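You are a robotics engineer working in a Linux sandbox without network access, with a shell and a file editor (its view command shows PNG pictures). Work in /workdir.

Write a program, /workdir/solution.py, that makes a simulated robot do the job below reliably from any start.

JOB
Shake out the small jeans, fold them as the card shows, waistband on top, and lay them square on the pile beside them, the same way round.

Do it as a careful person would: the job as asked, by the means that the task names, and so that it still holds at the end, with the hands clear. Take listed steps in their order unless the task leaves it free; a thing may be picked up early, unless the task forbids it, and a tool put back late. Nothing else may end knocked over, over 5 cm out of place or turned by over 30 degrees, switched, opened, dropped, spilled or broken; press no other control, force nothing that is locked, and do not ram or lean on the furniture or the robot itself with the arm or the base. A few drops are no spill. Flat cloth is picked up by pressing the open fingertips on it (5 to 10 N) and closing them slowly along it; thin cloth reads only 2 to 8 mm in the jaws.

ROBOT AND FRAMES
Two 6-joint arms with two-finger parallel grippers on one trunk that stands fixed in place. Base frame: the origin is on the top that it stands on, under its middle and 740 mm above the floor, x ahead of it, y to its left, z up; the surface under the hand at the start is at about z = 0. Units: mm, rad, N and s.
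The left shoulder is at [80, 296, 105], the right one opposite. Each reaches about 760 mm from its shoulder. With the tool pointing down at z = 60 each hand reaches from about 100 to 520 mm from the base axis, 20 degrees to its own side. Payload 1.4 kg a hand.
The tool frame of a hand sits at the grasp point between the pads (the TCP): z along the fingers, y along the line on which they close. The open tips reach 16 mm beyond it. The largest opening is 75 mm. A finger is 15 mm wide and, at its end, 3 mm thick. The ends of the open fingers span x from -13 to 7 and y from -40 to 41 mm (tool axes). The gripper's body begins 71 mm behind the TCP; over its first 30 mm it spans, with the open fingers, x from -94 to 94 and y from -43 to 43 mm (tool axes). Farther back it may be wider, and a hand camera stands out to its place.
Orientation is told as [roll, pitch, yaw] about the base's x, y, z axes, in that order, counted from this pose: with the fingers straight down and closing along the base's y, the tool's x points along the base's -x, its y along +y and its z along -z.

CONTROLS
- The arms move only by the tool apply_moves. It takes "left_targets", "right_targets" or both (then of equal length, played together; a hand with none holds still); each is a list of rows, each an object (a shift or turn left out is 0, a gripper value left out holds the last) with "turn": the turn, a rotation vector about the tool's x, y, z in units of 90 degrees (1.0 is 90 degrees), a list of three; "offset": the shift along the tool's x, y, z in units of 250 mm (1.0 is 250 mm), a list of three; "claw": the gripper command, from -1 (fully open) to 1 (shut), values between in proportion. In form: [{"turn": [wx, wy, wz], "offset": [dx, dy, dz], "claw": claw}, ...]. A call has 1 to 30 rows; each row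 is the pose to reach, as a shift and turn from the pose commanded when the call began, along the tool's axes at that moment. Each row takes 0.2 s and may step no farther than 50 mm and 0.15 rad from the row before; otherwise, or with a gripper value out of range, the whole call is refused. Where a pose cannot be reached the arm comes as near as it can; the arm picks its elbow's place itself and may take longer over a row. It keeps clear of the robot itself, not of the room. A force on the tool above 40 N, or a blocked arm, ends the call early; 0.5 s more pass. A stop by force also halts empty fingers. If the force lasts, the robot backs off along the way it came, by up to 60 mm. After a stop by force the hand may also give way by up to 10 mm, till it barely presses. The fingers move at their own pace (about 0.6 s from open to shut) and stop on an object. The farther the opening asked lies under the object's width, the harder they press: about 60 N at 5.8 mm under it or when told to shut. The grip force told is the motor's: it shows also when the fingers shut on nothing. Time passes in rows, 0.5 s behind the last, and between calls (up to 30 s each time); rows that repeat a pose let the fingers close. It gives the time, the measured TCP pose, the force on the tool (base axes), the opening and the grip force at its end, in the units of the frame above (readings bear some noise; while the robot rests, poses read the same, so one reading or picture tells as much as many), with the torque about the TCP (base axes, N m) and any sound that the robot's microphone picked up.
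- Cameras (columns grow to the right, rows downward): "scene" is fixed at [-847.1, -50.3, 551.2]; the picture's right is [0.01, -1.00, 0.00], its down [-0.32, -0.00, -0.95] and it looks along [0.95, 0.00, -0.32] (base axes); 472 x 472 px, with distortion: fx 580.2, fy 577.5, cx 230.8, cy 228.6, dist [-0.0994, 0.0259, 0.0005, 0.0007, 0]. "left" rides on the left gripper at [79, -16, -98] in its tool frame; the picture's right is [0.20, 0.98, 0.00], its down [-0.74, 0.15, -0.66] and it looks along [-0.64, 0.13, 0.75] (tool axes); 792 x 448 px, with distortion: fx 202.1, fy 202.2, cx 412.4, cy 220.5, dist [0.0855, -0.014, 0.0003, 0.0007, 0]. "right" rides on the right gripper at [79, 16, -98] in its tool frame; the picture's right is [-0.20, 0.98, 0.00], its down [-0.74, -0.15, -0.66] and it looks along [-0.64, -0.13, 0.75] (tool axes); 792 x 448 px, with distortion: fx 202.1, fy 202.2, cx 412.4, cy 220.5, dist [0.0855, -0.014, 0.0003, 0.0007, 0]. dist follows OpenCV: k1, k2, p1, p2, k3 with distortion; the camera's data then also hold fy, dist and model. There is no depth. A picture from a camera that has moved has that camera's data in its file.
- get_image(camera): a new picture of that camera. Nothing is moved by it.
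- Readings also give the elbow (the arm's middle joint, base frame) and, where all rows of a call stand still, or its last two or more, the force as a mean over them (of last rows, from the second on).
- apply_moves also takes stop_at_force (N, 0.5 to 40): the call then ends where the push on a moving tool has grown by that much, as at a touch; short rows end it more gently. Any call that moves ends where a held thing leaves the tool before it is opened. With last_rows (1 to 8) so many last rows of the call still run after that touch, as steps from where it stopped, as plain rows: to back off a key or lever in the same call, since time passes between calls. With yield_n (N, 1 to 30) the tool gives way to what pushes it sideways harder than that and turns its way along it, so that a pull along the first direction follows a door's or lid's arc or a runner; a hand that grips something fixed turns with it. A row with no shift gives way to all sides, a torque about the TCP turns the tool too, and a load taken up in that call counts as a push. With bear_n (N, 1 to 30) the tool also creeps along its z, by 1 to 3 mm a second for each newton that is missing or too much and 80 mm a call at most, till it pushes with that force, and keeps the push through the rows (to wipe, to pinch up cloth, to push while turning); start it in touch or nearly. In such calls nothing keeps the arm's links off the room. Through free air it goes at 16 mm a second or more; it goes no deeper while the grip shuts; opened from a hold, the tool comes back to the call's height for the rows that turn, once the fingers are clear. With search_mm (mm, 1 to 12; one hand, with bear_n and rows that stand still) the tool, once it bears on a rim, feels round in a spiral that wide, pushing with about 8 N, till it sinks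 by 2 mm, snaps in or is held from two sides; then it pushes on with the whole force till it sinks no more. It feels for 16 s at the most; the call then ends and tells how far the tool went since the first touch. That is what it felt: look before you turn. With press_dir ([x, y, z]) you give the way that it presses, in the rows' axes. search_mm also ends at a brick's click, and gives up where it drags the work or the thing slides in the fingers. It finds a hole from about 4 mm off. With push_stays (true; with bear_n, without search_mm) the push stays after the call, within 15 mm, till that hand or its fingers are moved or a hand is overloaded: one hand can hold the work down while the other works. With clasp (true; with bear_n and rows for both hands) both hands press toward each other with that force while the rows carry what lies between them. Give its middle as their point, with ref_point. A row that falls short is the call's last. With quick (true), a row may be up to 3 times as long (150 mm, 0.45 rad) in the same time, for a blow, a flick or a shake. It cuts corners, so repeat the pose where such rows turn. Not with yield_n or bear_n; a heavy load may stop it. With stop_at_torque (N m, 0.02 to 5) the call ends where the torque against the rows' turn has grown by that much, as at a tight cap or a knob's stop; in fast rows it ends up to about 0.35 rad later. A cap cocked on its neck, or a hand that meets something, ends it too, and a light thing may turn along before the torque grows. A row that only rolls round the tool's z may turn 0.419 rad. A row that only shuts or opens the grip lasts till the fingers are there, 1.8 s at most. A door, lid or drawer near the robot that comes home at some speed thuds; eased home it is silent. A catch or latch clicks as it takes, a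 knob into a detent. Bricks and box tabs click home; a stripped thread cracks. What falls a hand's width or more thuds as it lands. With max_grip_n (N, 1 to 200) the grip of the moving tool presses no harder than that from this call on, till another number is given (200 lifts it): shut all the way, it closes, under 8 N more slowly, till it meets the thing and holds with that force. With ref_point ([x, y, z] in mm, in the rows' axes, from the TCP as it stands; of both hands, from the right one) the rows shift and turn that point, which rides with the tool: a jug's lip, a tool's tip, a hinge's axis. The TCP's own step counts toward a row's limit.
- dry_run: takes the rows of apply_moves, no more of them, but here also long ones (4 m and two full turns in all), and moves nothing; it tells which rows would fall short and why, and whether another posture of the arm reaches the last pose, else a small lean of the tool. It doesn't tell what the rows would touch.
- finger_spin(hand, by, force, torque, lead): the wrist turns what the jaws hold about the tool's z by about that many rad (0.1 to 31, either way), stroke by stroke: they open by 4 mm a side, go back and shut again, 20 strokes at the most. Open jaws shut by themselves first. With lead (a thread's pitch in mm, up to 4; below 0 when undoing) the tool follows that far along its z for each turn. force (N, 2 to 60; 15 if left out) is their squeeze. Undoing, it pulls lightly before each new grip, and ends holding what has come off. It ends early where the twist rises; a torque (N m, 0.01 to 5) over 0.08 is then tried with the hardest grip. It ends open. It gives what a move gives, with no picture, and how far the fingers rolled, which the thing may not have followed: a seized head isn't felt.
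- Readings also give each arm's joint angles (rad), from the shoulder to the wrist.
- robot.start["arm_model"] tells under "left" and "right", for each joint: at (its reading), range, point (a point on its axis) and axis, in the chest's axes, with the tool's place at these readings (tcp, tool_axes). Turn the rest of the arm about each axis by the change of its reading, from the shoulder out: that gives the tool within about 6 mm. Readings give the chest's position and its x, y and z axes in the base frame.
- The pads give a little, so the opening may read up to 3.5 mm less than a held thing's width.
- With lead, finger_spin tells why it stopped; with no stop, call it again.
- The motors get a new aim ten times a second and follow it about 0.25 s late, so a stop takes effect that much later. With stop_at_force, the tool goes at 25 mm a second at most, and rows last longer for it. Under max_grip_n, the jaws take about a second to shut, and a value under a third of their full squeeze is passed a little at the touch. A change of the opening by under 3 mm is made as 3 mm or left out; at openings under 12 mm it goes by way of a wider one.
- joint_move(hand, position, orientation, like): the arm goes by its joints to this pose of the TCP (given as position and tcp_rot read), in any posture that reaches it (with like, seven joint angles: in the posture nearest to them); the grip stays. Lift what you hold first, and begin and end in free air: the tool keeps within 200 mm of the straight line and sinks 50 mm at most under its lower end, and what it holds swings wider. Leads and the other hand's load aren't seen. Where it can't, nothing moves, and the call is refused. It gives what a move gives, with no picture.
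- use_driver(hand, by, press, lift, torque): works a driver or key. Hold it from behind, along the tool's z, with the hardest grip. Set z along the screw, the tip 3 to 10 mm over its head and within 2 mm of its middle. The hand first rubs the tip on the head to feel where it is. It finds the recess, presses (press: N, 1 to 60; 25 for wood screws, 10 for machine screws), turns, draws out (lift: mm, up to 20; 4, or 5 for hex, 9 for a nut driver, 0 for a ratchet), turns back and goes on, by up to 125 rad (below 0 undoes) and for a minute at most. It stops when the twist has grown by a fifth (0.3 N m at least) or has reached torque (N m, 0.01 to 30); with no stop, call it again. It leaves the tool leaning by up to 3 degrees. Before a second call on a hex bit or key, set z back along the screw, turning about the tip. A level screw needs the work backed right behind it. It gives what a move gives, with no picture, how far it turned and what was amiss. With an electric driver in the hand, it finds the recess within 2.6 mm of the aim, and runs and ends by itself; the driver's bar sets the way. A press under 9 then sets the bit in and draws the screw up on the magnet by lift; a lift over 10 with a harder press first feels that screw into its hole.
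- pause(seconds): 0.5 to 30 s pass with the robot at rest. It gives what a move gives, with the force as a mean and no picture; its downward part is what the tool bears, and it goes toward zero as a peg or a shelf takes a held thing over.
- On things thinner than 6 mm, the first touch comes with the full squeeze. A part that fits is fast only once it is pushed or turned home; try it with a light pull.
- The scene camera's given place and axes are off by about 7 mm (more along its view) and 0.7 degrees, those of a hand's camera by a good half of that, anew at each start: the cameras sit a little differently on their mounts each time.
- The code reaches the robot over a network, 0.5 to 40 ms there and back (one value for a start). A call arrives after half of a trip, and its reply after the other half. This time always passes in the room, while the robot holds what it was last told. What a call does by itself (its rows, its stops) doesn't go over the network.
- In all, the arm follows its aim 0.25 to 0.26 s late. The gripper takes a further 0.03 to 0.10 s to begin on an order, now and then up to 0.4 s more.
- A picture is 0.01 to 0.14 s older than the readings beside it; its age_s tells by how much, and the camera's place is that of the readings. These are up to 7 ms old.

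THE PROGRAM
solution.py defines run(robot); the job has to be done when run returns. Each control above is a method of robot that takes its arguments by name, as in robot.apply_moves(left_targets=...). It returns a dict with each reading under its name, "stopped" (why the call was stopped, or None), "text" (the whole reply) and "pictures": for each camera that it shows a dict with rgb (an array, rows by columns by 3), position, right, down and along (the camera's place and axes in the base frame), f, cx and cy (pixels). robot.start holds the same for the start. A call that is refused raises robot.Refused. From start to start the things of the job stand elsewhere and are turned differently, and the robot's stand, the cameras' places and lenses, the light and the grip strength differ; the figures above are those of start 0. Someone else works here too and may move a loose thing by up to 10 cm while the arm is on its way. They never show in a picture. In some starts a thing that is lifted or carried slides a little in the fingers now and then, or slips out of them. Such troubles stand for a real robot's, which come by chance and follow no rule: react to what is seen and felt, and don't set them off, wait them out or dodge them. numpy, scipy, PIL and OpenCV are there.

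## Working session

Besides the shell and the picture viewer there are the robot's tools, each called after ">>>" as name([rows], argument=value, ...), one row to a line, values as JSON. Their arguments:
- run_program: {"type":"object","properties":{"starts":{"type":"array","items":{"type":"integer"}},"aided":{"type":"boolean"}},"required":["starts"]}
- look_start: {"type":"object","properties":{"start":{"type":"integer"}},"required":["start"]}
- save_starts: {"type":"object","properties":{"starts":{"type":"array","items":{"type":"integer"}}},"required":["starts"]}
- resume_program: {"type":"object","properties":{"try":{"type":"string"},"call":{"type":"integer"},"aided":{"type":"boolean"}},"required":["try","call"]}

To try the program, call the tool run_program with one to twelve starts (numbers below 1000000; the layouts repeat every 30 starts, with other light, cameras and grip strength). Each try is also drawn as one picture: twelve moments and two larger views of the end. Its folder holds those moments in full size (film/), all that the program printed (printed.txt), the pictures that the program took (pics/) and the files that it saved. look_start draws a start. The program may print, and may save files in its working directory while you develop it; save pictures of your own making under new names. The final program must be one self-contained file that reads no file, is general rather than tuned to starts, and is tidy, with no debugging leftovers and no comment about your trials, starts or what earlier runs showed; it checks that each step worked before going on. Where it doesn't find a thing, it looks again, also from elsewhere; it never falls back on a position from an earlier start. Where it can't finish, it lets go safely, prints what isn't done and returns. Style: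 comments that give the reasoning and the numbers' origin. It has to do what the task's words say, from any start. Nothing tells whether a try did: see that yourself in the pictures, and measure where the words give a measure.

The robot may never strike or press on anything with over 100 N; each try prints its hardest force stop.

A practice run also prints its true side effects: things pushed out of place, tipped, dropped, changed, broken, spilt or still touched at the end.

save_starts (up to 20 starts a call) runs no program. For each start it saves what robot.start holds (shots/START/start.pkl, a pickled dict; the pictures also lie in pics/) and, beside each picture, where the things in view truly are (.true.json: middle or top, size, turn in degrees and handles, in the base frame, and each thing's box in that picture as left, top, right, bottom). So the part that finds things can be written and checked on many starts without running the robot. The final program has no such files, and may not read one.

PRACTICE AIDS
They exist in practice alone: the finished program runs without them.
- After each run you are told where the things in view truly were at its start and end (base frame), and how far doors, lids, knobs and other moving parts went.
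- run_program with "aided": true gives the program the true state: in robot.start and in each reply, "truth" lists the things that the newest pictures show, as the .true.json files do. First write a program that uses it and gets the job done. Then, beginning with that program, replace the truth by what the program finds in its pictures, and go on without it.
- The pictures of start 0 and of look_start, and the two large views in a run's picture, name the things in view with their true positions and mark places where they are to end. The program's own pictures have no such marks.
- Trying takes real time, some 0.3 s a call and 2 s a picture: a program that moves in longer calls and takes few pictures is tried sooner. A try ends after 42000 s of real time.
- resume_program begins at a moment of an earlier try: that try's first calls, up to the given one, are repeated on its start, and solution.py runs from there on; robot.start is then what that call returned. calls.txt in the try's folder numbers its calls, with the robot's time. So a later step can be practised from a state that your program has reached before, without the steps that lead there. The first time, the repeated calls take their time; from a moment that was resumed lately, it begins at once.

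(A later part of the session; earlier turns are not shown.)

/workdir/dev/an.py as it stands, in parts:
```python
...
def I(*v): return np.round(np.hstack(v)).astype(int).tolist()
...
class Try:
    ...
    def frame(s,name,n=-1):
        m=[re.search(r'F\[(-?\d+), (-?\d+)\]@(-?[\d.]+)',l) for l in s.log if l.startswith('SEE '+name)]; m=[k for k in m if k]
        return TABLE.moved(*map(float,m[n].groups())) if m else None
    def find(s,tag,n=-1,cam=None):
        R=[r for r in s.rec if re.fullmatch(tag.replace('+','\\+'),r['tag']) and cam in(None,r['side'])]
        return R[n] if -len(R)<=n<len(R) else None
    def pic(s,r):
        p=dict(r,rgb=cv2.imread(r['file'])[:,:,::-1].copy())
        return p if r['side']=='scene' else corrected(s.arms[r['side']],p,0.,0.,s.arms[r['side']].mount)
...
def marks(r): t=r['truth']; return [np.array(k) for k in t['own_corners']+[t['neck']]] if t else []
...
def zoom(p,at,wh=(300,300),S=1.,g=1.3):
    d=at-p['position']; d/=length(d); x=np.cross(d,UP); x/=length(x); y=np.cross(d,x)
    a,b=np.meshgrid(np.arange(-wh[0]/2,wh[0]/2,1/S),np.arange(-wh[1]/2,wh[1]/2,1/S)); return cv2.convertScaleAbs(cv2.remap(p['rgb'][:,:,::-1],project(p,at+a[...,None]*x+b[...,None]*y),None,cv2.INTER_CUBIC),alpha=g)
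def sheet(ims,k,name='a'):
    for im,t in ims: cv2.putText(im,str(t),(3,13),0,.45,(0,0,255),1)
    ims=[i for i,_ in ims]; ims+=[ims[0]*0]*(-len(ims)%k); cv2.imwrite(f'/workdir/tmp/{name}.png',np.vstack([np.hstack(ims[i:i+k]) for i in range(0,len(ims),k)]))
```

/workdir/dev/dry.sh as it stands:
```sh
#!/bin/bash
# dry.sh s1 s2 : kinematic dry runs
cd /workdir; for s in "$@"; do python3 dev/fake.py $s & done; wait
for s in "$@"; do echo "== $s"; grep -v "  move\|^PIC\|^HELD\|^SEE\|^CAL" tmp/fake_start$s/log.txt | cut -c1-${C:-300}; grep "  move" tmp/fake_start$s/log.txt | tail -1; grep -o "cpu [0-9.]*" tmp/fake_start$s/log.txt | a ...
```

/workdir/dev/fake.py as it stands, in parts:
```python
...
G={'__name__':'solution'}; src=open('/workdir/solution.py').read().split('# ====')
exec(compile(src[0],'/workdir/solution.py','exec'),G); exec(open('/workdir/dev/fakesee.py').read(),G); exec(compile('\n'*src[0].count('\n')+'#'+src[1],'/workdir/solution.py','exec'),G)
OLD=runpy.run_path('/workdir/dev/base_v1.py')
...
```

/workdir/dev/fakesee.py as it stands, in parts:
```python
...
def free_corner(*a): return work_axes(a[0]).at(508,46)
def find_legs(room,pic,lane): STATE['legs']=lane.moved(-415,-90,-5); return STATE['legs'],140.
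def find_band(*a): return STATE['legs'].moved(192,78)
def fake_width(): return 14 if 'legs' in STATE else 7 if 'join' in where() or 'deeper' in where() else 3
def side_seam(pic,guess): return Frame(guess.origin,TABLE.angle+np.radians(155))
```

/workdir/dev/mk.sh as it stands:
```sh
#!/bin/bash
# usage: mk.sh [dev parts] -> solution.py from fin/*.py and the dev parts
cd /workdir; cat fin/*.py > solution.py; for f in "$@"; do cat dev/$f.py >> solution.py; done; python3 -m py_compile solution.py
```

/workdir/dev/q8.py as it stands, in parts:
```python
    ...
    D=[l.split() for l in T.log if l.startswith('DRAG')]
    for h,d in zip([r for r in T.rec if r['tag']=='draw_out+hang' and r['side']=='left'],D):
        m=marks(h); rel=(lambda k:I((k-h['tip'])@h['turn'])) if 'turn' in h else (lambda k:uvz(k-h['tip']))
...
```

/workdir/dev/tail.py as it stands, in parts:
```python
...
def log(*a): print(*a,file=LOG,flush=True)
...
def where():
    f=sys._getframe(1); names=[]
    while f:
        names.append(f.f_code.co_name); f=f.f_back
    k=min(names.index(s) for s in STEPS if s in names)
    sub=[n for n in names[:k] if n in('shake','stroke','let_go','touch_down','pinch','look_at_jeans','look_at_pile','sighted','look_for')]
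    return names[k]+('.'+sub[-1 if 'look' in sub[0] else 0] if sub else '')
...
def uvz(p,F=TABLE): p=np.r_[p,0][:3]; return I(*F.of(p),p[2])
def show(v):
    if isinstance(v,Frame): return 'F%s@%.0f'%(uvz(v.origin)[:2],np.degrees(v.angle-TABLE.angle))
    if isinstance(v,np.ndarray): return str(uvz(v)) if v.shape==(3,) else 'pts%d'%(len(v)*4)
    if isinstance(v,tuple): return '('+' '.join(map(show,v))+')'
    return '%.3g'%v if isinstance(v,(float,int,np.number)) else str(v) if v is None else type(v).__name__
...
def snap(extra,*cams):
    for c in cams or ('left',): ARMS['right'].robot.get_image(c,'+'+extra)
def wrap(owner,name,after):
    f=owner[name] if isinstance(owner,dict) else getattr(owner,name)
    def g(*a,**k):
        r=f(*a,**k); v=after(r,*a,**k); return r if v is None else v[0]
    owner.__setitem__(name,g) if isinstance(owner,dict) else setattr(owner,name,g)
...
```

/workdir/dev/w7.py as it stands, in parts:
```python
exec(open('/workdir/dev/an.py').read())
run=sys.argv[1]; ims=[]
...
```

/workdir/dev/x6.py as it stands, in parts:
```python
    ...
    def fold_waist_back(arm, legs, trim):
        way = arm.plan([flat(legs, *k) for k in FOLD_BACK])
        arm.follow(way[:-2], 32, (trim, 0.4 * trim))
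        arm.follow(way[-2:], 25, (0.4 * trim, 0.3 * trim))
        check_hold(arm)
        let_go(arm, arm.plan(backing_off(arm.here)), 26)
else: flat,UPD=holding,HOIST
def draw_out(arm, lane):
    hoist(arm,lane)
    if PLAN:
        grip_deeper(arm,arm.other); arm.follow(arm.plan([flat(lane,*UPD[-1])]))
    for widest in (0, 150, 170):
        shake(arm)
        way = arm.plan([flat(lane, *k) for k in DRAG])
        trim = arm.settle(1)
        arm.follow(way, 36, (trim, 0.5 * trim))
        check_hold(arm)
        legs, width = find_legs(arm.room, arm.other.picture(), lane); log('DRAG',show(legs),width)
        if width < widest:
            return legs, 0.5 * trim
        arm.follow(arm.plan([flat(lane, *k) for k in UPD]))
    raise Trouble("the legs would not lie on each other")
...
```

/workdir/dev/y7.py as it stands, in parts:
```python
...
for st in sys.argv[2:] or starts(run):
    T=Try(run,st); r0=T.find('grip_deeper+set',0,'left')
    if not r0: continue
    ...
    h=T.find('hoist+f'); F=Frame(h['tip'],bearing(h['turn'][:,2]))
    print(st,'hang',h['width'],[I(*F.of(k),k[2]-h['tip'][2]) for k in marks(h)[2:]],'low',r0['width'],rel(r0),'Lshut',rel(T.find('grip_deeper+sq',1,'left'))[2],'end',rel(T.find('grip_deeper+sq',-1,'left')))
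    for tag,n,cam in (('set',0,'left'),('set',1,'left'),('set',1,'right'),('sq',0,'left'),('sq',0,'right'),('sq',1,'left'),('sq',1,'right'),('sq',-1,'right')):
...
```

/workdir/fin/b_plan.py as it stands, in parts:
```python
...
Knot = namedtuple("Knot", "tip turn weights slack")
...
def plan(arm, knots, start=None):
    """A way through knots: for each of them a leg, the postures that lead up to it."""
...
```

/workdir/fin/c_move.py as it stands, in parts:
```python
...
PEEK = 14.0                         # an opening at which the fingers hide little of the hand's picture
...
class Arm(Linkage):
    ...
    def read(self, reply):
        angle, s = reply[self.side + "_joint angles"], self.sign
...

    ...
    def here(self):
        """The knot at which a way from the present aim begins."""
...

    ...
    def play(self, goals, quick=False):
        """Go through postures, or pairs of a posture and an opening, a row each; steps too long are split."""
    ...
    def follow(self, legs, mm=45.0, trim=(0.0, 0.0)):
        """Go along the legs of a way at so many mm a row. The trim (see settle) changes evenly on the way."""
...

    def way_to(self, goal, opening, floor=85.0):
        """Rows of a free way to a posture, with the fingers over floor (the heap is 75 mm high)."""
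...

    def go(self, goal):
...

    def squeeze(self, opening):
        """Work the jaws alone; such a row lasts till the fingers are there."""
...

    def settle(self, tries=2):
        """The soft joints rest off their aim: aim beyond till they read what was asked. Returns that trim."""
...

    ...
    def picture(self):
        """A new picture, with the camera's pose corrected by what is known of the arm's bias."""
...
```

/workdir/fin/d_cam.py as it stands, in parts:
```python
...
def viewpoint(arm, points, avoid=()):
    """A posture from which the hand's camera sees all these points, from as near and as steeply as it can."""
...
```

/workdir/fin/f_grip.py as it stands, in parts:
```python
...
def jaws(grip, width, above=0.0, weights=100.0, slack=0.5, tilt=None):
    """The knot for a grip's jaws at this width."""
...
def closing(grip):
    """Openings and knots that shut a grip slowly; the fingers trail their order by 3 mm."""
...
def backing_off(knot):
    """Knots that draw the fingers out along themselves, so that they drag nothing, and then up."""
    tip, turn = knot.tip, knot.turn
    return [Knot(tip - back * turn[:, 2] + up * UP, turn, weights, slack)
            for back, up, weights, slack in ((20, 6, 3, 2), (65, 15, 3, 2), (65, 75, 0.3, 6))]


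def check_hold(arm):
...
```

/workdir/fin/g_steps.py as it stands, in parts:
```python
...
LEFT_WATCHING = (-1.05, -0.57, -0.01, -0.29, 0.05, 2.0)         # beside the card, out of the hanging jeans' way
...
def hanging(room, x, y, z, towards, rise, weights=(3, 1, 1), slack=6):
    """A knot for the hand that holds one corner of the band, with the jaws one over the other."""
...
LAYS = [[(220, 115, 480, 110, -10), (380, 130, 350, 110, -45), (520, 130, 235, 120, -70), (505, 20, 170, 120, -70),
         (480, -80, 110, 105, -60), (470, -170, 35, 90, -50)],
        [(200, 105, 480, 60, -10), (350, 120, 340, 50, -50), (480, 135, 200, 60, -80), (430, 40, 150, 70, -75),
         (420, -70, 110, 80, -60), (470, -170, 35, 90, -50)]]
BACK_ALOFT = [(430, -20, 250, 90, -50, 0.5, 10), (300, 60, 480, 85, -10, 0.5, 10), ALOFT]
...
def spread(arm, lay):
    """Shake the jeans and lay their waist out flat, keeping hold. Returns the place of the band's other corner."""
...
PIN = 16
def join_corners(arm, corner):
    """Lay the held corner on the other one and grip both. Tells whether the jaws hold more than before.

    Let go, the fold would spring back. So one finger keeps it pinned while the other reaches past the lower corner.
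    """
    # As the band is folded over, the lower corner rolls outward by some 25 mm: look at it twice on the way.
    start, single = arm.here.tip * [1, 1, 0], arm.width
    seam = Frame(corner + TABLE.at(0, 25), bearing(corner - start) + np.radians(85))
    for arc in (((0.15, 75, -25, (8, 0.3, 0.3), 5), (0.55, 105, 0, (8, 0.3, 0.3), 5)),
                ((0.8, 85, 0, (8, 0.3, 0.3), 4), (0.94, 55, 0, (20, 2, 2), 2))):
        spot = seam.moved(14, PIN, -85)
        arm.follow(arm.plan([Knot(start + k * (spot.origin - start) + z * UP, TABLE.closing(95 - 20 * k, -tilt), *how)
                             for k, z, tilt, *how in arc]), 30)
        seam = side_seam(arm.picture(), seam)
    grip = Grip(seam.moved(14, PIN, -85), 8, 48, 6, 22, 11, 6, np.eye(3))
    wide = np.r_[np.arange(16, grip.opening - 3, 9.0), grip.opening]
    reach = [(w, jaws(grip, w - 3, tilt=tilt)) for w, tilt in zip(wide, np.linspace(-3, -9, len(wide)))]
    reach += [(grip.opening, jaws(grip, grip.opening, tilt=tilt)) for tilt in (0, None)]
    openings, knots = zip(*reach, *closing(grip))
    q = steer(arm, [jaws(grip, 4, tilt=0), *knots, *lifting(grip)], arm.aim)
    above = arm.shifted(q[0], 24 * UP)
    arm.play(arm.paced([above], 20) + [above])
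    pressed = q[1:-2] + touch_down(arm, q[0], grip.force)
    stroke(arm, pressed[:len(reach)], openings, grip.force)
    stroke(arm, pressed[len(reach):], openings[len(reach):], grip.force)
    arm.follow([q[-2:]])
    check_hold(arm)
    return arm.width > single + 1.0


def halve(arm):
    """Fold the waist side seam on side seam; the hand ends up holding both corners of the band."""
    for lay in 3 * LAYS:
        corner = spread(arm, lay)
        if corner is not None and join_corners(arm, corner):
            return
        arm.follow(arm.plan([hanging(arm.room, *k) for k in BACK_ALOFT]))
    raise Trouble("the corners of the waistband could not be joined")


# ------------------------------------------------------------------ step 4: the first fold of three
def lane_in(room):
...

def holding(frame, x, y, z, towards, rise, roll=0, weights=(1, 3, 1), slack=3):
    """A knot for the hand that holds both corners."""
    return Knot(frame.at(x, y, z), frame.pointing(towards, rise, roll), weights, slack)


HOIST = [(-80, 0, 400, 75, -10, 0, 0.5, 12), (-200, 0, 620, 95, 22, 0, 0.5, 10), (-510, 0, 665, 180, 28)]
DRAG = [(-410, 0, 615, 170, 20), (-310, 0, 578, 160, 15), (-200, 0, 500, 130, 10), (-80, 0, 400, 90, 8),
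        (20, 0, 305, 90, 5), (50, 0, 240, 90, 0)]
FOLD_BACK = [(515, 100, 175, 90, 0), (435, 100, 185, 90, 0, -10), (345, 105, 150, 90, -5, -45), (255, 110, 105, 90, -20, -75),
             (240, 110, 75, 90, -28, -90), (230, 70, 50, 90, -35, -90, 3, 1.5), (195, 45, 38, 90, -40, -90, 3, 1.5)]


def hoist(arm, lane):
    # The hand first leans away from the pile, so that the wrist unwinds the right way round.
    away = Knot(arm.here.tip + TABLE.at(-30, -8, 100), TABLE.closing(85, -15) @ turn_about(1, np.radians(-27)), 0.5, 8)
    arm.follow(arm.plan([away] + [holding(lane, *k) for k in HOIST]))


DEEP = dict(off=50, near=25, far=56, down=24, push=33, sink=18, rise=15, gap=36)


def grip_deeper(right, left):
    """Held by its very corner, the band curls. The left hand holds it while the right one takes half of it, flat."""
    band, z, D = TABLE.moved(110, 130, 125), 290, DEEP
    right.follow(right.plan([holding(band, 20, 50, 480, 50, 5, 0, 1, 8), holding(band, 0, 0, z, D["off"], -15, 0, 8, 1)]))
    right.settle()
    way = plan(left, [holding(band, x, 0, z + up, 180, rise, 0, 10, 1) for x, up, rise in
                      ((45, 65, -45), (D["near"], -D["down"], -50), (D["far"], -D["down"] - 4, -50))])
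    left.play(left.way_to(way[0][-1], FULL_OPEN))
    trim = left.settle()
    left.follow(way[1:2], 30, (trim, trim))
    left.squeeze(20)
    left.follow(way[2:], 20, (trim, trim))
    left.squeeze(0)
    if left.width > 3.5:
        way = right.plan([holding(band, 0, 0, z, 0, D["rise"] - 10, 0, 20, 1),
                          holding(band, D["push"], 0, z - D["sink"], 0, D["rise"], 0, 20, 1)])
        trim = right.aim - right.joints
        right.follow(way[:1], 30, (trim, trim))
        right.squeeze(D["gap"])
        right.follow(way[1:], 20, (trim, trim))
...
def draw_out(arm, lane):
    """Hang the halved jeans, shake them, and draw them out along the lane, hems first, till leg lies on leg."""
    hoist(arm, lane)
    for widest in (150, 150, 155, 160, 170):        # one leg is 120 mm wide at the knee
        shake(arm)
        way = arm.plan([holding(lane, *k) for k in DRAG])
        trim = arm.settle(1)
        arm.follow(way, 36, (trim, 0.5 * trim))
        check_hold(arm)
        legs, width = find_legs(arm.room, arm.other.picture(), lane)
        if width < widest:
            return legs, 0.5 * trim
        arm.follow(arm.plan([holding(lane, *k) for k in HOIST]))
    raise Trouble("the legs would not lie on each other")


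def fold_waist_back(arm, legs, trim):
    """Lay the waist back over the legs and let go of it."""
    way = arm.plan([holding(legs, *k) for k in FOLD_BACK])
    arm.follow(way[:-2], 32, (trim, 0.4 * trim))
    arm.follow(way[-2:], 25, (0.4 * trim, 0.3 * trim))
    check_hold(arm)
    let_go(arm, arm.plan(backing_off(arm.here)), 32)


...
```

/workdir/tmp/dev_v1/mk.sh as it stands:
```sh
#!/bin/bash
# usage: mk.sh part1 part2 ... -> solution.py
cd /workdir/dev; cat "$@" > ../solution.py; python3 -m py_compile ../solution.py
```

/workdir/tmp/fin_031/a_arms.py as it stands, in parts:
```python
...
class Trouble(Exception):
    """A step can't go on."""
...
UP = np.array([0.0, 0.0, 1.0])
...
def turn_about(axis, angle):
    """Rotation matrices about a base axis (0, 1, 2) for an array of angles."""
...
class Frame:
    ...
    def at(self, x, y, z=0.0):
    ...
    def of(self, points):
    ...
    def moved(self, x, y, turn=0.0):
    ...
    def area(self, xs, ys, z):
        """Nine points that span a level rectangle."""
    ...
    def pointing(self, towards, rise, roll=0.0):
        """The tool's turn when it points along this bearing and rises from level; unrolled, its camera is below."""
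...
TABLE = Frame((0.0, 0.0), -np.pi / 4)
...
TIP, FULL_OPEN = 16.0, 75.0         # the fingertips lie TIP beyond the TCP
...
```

View /workdir/tmp/c.png

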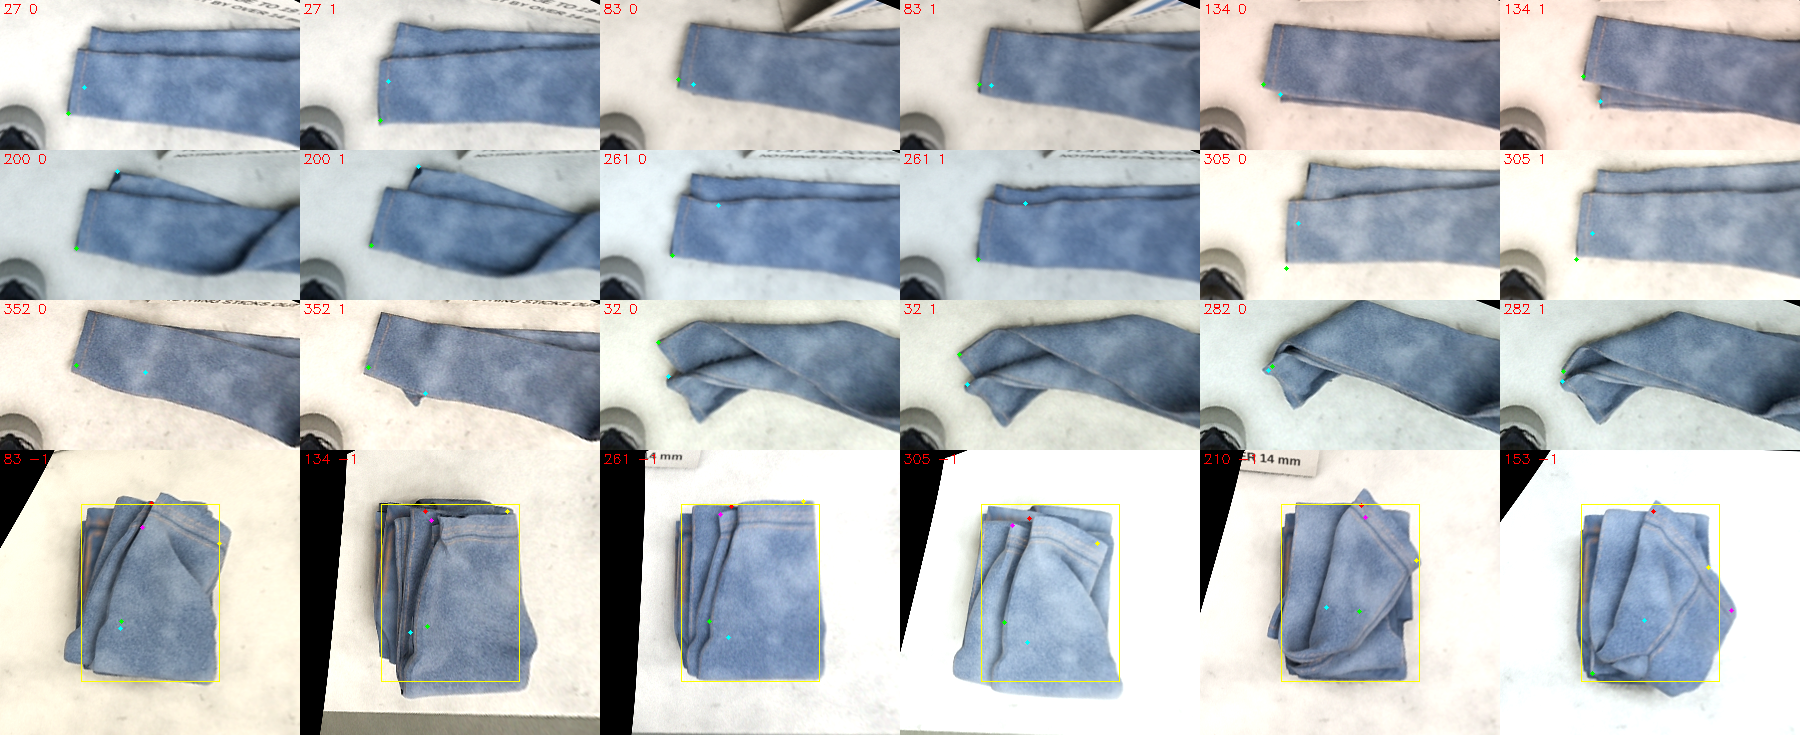

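```bash
cd /workdir; cat > dev/y8.py <<'E'
exec(open('/workdir/dev/an.py').read())
T=Try('033',352); band=TABLE.moved(110,130,125); ims=[]
for r in T.rec:
    if r['tag'].startswith('grip_deeper') and r['side']=='left': print(r['tag'][11:],r['width'],I(*band.of(r['tip']),r['tip'][2]-290),[I(*band.of(k),k[2]-290) for k in marks(r)[2:]])
for n in (1,2,3):
    for cam in ('right','scene'): ims.append((zoom(T.pic(T.find('grip_deeper+sq',n,cam) or T.find('grip_deeper+set',n%2,cam)),band.at(15,0,250),(200,220),1.),n))
r=T.find('draw_out+hang',0,'left'); ims[5]=(zoom(T.pic(r),r['tip']-60*UP,(400,440),.5),'hang'); r=T.find('draw_out+hang',0,'scene'); ims.append((zoom(T.pic(r),r['tip']-290*UP,(600,660),1/3),'hang'))
sheet(ims,7)
E
python3 dev/y8.py
```

```text
+f 5.2 [1, -1, -5] [[6, -7, -2], [9, 12, -22], [94, 8, -43]]
+set 5.2 [-1, 1, -2] [[4, -6, 1], [7, 14, -18], [90, 19, -41]]
+set 5.2 [-1, 1, -2] [[4, -6, 1], [7, 14, -18], [90, 19, -41]]
+sq 5.2 [-1, 1, -2] [[4, -8, 2], [7, 11, -18], [95, -7, -40]]
+sq 5.2 [-1, 1, -2] [[4, -8, 2], [8, 11, -18], [99, -7, -39]]
+f 5.2 [1, 1, -4] [[3, -3, -3], [18, 12, -20], [100, -10, -39]]
+sq 36.0 [2, 1, 2] [[4, -12, -6], [14, 24, -23], [101, -7, -39]]
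+f 36.0 [33, 1, -6] [[4, -12, -6], [36, 25, -35], [101, -7, -39]]
+sq 6.0 [33, 0, -7] [[4, -4, -7], [40, 9, -33], [101, -4, -39]]
+sq 6.0 [33, 0, -7] [[4, -4, -8], [40, 10, -35], [99, -1, -41]]
```

View /workdir/tmp/a.png

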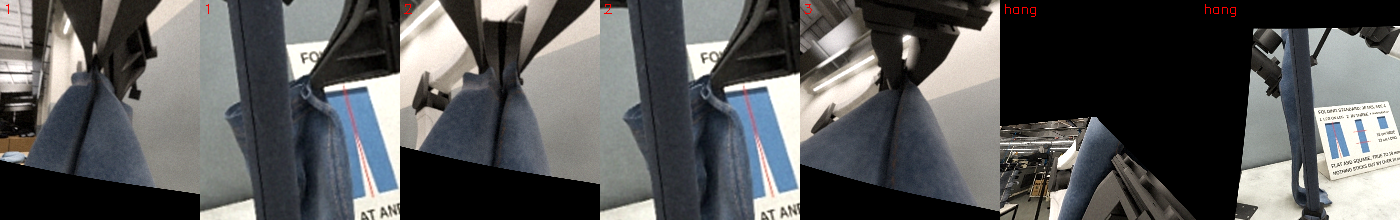

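```bash
cd /workdir; python3 - <<'E'
def sub(f,a,b,n=1):
    s=open(f).read(); assert s.count(a)>=1,(f,a); open(f,'w').write(s.replace(a,b) if n==0 else s.replace(a,b,n))
g='fin/g_steps.py'
sub(g,"look at it twice on the way","keep looking at it on the way")
sub(g,"(0.94, 55, 0, (20, 2, 2), 2))):","(0.94, 55, 0, (20, 2, 2), 2)), ((0.98, 52, 0, (20, 2, 2), 2),)):")
sub(g,"seam.moved(14, PIN, -85)","seam.moved(22, PIN, -85)",0)
s=open(g).read()
a=s.index('def halve'); b=s.index('# ------------------------------------------------------------------ step 4')
s=s[:a]+'''def holding(frame, x, y, z, towards, rise, roll=0, weights=(1, 3, 1), slack=3):
    return Knot(frame.at(x, y, z), frame.pointing(towards, rise, roll), weights, slack)


HOIST = [(445, 130, 400, 75, -10, 0, 0.5, 12), (325, 135, 620, 95, 22, 0, 0.5, 10), (16, 150, 665, 180, 28)]


def hoist(arm):
    """Hang the jeans by the joined corners, so that leg falls on leg. Tells whether both corners stayed in the jaws."""
    # The hand first leans away from the pile, so that the wrist unwinds the right way round.
    away = Knot(arm.here.tip + TABLE.at(-30, -8, 100), TABLE.closing(85, -15) @ turn_about(1, np.radians(-27)), 0.5, 8)
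    arm.follow(arm.plan([away] + [holding(TABLE, *k) for k in HOIST]))
    check_hold(arm)
    return arm.width > 3.5


def flat(frame, x, y, z, towards=90, rise=0, roll=0, weights=(1, 3, 1), slack=3):
    """A knot for the hand that holds the band flat. The angles are the band's; the fingers cross it at 15 degrees."""
    return Knot(frame.at(x, y, z), frame.pointing(towards, rise, roll) @ turn_about(1, np.radians(-15)), weights, slack)


MEETING, MEETING_HEIGHT = TABLE.moved(130, 130, 125), 300.0
LEFT_IN = [(70, 45, -15), (20, -8, -8), (16, -32, -5), (24, -57, -5), (45, -43, -28), (58, -21, -52)]
RIGHT_IN = [(0, 0), (12, -30), (43, -40)]


def grip_flat(right, left):
    """Held by its very corner, the band droops and curls. The left hand holds it while the right one takes half of it."""
    band, z = MEETING, MEETING_HEIGHT
    right.follow(right.plan([holding(band, 30, 60, 480, 50, 5, 0, 1, 8), holding(band, 0, 0, z, 50, -15, 0, 8, 1)]))
    right.settle()
    way = plan(left, [holding(band, x, 0, z + up, 180, rise, 0, 10, 1) for x, up, rise in LEFT_IN])
    left.play(left.way_to(way[0][-1], FULL_OPEN))
    trim = left.settle()
    left.follow(way[1:4], 25, (trim, trim))
    left.squeeze(0)
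    held = left.width > 3.5
    if held:
        left.follow(way[4:], 25, (trim, trim))
        way = right.plan([flat(band, x, 0, z + up, 0, 5, -20, 20, 1) for x, up in RIGHT_IN])
        right.follow(way[:1], 30)
        trim = right.settle(1)
        for leg, opening in zip(way[1:], (26, 46)):
            right.squeeze(opening)
            right.follow([leg], 20, (trim, trim))
        right.squeeze(0)
    left.squeeze(45)
    left.follow(left.plan([holding(band, 130, 0, z + 70, 180, -40, 0, 1, 5)]))
    left.go(LEFT_WATCHING)
    check_hold(right)
    return held


def halve(arm):
    """Fold the waist side seam on side seam; the hand ends up holding both halves of the band, flat."""
    for lay in 3 * LAYS:
        corner = spread(arm, lay)
        joined = corner is not None and join_corners(arm, corner)
        if joined and hoist(arm) and grip_flat(arm, arm.other):
            return
        arm.follow(arm.plan([hanging(arm.room, *k) for k in BACK_ALOFT[-1 if joined else 0:]]))
    raise Trouble("the corners of the waistband could not be joined")


'''+s[b:]
a=s.index('def holding(frame, x, y, z, towards, rise, roll=0, weights=(1, 3, 1), slack=3):\n    """'); b=s.index('def find_legs')
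s=s[:a]+'''RAISE = [(-80, 0, 400, 90, -10, -20, 0.5, 12), (-200, 0, 600, 90, 0, -20, 0.5, 10), (-470, 5, 620, 100, 7, -20)]
DRAG = [(-400, 0, 570, 97, 5, -20), (-310, 0, 525, 93, 3, -15), (-200, 0, 450, 90, 0, -15), (-80, 0, 355, 90, 0, -10),
        (0, 0, 260, 90, 0, -10), (25, 0, 195, 90, 0, -10)]
FOLD_BACK = [(480, 92, 145, 90, 0, -10), (415, 92, 150, 90, -5, -25), (340, 92, 135, 90, -12, -50), (280, 92, 92, 90, -22, -78),
             (246, 92, 50, 90, -30, -90, 3, 1.5), (236, 92, 30, 90, -32, -90, 3, 1.5)]


'''+s[b:]
s=s.replace("    hoist(arm, lane)\n","    arm.follow(arm.plan([flat(lane, *RAISE[-1])]))\n").replace("holding(lane, *k) for k in DRAG","flat(lane, *k) for k in DRAG").replace("holding(lane, *k) for k in HOIST","flat(lane, *k) for k in RAISE").replace("holding(legs, *k)","flat(legs, *k)").replace("backing_off(arm.here)), 32)","backing_off(arm.here)), 26)")
open(g,'w').write(s)
sub('dev/tail.py','grip_deeper','grip_flat'); sub('dev/fakesee.py',"'deeper' in where()","'flat' in where() or 'hoist' in where()")
sub('fin/f_grip.py',"(65, 15, 3, 2), (65, 75, 0.3, 6)","(75, 15, 3, 2), (75, 75, 0.3, 6)")
E
cat > dev/x7.py <<'E'
NIP=(21,24)[N%2]; PIN=(17,21)[N//2%2]; log('PAR nip',NIP,'pin',PIN); STATE['drags']=0
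wrap(Arm,'squeeze',lambda r,a,w:(log('SQ',a.side,w,a.width,uvz(ARMS['left'].tip),uvz(ARMS['right'].tip)),snap('sq','left','right','scene'))[3:] or None)
wrap(G,'side_seam',lambda r,*a:log('SEE side_seam',show(r)))
def forced(r,*a):
    log('DRAG',show(r[0]),r[1]); STATE['drags']+=1
    if STATE['drags']==1:
        RAISE[-1]=(-470,5,625,120,7,-20); DRAG[:2]=[(-400,0,570,115,5,-20),(-310,0,525,105,3,-15)]; return ((r[0],999),)
wrap(G,'find_legs',forced)
def after_run():
    a=ARMS['right']; p=a.room.pile; v=viewpoint(a,p.middle.area((-150,150),(-125,125),100)); a.play(a.way_to(v,PEEK,150.)); a.picture(); snap('side'); log('END',REC[-1]['truth'])
E
grep -h "reach" runs/033_start200/log.txt | cut -c1-250 | head -1; grep -h "find_band" runs/033_start200/log.txt; grep "plan lay_on" runs/033_start200/log.txt | cut -c1-60
dev/mk.sh tail x7; C=170 dev/dry.sh 3 210 | grep -v "plan take\|plan spread\|plan peel\|plan join\|^SQ\|^END"
```

```text
  move lay_on_pile.touch_down r 4 t 169.7 cpu 0.0 wall 1187 tip [289, 93, 14] err [1, 33, 27] F [0, -2, 9] w 74.7  right hand out of reach, approached as far as the arm can: row 4 (row 4: the arm would meet the robot's body; short by 4.0 mm and 0.017
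SEE find_band F[295, 94]@347
  plan lay_on_pile.pinch gap [13] tip [0, 0, 0, 0, 0, 0, 0, 
== 3
PAR nip 21 pin 17
  plan hoist gap [53] tip [0, 0, 0, 0, 0] turn ['3/2/3', '9/10/12', '8/12/11', '1/1/1', '5/10/11']
  plan grip_flat gap [73] tip [0, 0, 0] turn ['2/4/3', '6/7/9', '2/10/10']
  plan grip_flat gap [10] tip [0, 0, 0, 0, 0, 0] turn ['5/5/6', '3/2/3', '6/2/6', '11/3/11', '2/3/3', '8/4/8']
  plan grip_flat gap [68] tip [0, 0, 0, 0] turn ['4/9/9', '3/3/4', '2/0/2', '2/1/2']
  plan grip_flat gap [34] tip [0, 0] turn ['0/2/2', '4/22/22']
  plan draw_out gap [66] tip [0, 0] turn ['3/2/3', '14/2/14']
  plan draw_out gap [39] tip [0, 0, 0, 0, 0, 0, 0] turn ['1/2/2', '8/4/9', '5/2/6', '3/1/3', '5/3/5', '9/2/9', '12/2/12']
DRAG F[106, 54]@-9 140.0
  plan draw_out gap [44] tip [0, 0, 0, 0] turn ['2/1/2', '2/3/3', '9/3/9', '5/4/6']
  plan draw_out gap [39] tip [0, 0, 0, 0, 0, 0, 0] turn ['2/0/2', '3/3/4', '2/1/2', '3/2/4', '4/2/4', '8/2/8', '12/2/12']
DRAG F[106, 54]@-9 140.0
  plan fold_waist_back gap [18] tip [0, 0, 0, 0, 0, 0, 0] turn ['1/1/1', '18/9/21', '12/1/12', '5/1/5', '2/4/3', '4/5/4', '3/1/3']
  plan fold_waist_back gap [21] tip [0, 0, 0, 0] turn ['1/3/4', '1/4/4', '9/7/7', '8/5/8']
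  plan lay_on_pile.pinch gap [19] tip [0, 0, 0, 0, 0, 0, 0, 0, 0, 0, 0, 0, 0, 0, 0, 0, 0] turn ['4/0/4', '0/0/0', '0/0/0', '1/0/1', '1/1/1', '3/3/3', '1/6/6', '11/2/11', 
  move after_run r 15 t 153.6 cpu 0.2 wall 23 tip [635, 96, 412] err [0, 0, 0] F [1, -1, 0] w 14.0 
cpu 22.3
== 210
PAR nip 24 pin 21
  plan hoist gap [48] tip [0, 0, 0, 0, 0] turn ['3/2/3', '11/11/14', '9/13/12', '0/1/0', '4/10/10']
  plan grip_flat gap [73] tip [0, 0, 0] turn ['2/4/3', '6/7/10', '2/10/10']
  plan grip_flat gap [56] tip [0, 0, 0, 0, 0, 0] turn ['4/5/6', '3/2/4', '6/3/7', '9/3/10', '1/1/1', '8/3/8']
  plan grip_flat gap [68] tip [0, 0, 0, 0] turn ['4/9/9', '3/3/4', '2/0/2', '2/1/2']
  plan grip_flat gap [34] tip [0, 0] turn ['0/2/2', '4/22/22']
  plan draw_out gap [49] tip [0, 0] turn ['3/2/3', '14/2/14']
  plan draw_out gap [22] tip [0, 0, 0, 0, 0, 0, 0] turn ['1/2/1', '8/4/9', '5/2/5', '3/1/3', '4/3/5', '9/2/10', '14/6/14']
DRAG F[88, 59]@-5 140.0
  plan draw_out gap [26] tip [0, 0, 0, 0] turn ['2/1/2', '2/4/4', '8/3/9', '5/3/6']
  plan draw_out gap [22] tip [0, 0, 0, 0, 0, 0, 0] turn ['2/0/2', '3/3/3', '2/1/2', '3/3/4', '5/2/5', '10/2/10', '15/6/15']
DRAG F[88, 59]@-5 140.0
  plan fold_waist_back gap [10] tip [0, 0, 0, 0, 0, 0, 0] turn ['1/2/2', '23/20/29', '17/8/18', '7/1/7', '3/3/4', '3/5/3', '2/1/1']
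  plan fold_waist_back gap [24] tip [0, 0, 0, 0] turn ['2/4/4', '1/4/4', '5/3/4', '5/5/7']
  plan lay_on_pile.pinch gap [16] tip [0, 0, 0, 0, 0, 0, 0, 0, 0, 0, 0, 0, 0, 0, 0, 0, 0] turn ['4/0/4', '0/0/0', '0/0/0', '1/0/1', '1/1/1', '3/3/3', '2/6/6', '12/2/12', 
  move after_run r 16 t 160.1 cpu 0.2 wall 23 tip [637, 48, 436] err [0, 0, 0] F [0, 0, 0] w 14.0 
cpu 21.7
```

```bash
cd /workdir; sed -i 's/TABLE.moved(130, 130, 125), 300.0/TABLE.moved(118, 118, 127), 305.0/; s/180, rise, 0, 10, 1) for x, up, rise in LEFT_IN/180, rise, 0, 60, 1) for x, up, rise in LEFT_IN/; s/(-470, 5, 620, 100, 7, -20)/(-455, 3, 605, 100, 7, -20)/; s/(-400, 0, 570, 97, 5, -20), (-310, 0, 525,/(-385, 0, 565, 97, 5, -20), (-300, 0, 520,/' fin/g_steps.py; sed -i 's/(-470,5,625,120,7,-20)/(-455,3,615,120,7,-20)/; s/(-400,0,570,115,5,-20),(-310,0,525/(-385,0,565,115,5,-20),(-300,0,520/' dev/x7.py; dev/mk.sh tail x7; C=150 dev/dry.sh 3 105 | grep "grip_flat\|draw_out\|Troub" | head -7
```

```text
  plan grip_flat gap [72] tip [0, 0, 0] turn ['2/4/3', '6/7/9', '2/10/10']
  plan grip_flat gap [21] tip [0, 0, 0, 0, 0, 0] turn ['1/1/2', '1/0/1', '1/0/1', '3/0/3', '0/1/1', '2/1/2']
  plan grip_flat gap [67] tip [0, 0, 0, 0] turn ['4/9/9', '3/3/4', '1/0/1', '2/1/2']
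  plan grip_flat gap [17] tip [0, 0] turn ['1/1/1', '4/21/21']
  plan draw_out gap [76] tip [0, 0] turn ['3/1/3', '13/2/13']
  plan draw_out gap [39] tip [0, 0, 0, 0, 0, 0, 0] turn ['1/2/2', '8/4/9', '5/2/5', '3/1/3', '4/3/5', '9/2/9', '12/2/12']
  plan draw_out gap [44] tip [0, 0, 0, 0] turn ['2/1/2', '3/3/4', '9/3/9', '4/4/6']
```

```bash
cd /workdir; sed -i 's/(-455, 3, 605, 100, 7, -20)/(-455, 3, 605, 100, 7, -20, 10)/; s/def flat(frame, x, y, z, towards=90, rise=0, roll=0, weights=(1, 3, 1)/def flat(frame, x, y, z, towards=90, rise=0, roll=0, weights=3/' fin/g_steps.py; sed -i 's/(-455,3,615,120,7,-20)/(-455,3,615,120,7,-20,10)/' dev/x7.py; dev/mk.sh tail x7; C=150 dev/dry.sh 3 | grep "fold_w\|draw_out\|Troub" | head -7
```

```text
  plan draw_out gap [88] tip [0, 0] turn ['3/1/3', '3/1/3']
  plan draw_out gap [34] tip [0, 0, 0, 0, 0, 0, 0] turn ['2/2/2', '3/3/4', '2/1/2', '2/1/2', '2/2/3', '5/2/5', '7/2/8']
  plan draw_out gap [39] tip [0, 0, 0, 0] turn ['3/1/2', '4/3/5', '8/3/9', '1/1/1']
  plan draw_out gap [34] tip [0, 0, 0, 0, 0, 0, 0] turn ['2/1/3', '1/1/1', '1/1/0', '3/3/4', '2/2/2', '5/2/5', '7/2/8']
  plan fold_waist_back gap [16] tip [0, 0, 0, 0, 0, 0, 0] turn ['1/1/1', '14/9/17', '8/1/8', '2/1/2', '2/4/4', '5/6/5', '3/2/3']
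  plan fold_waist_back gap [21] tip [0, 0, 0, 0] turn ['1/3/4', '1/4/4', '10/7/7', '9/5/8']
```

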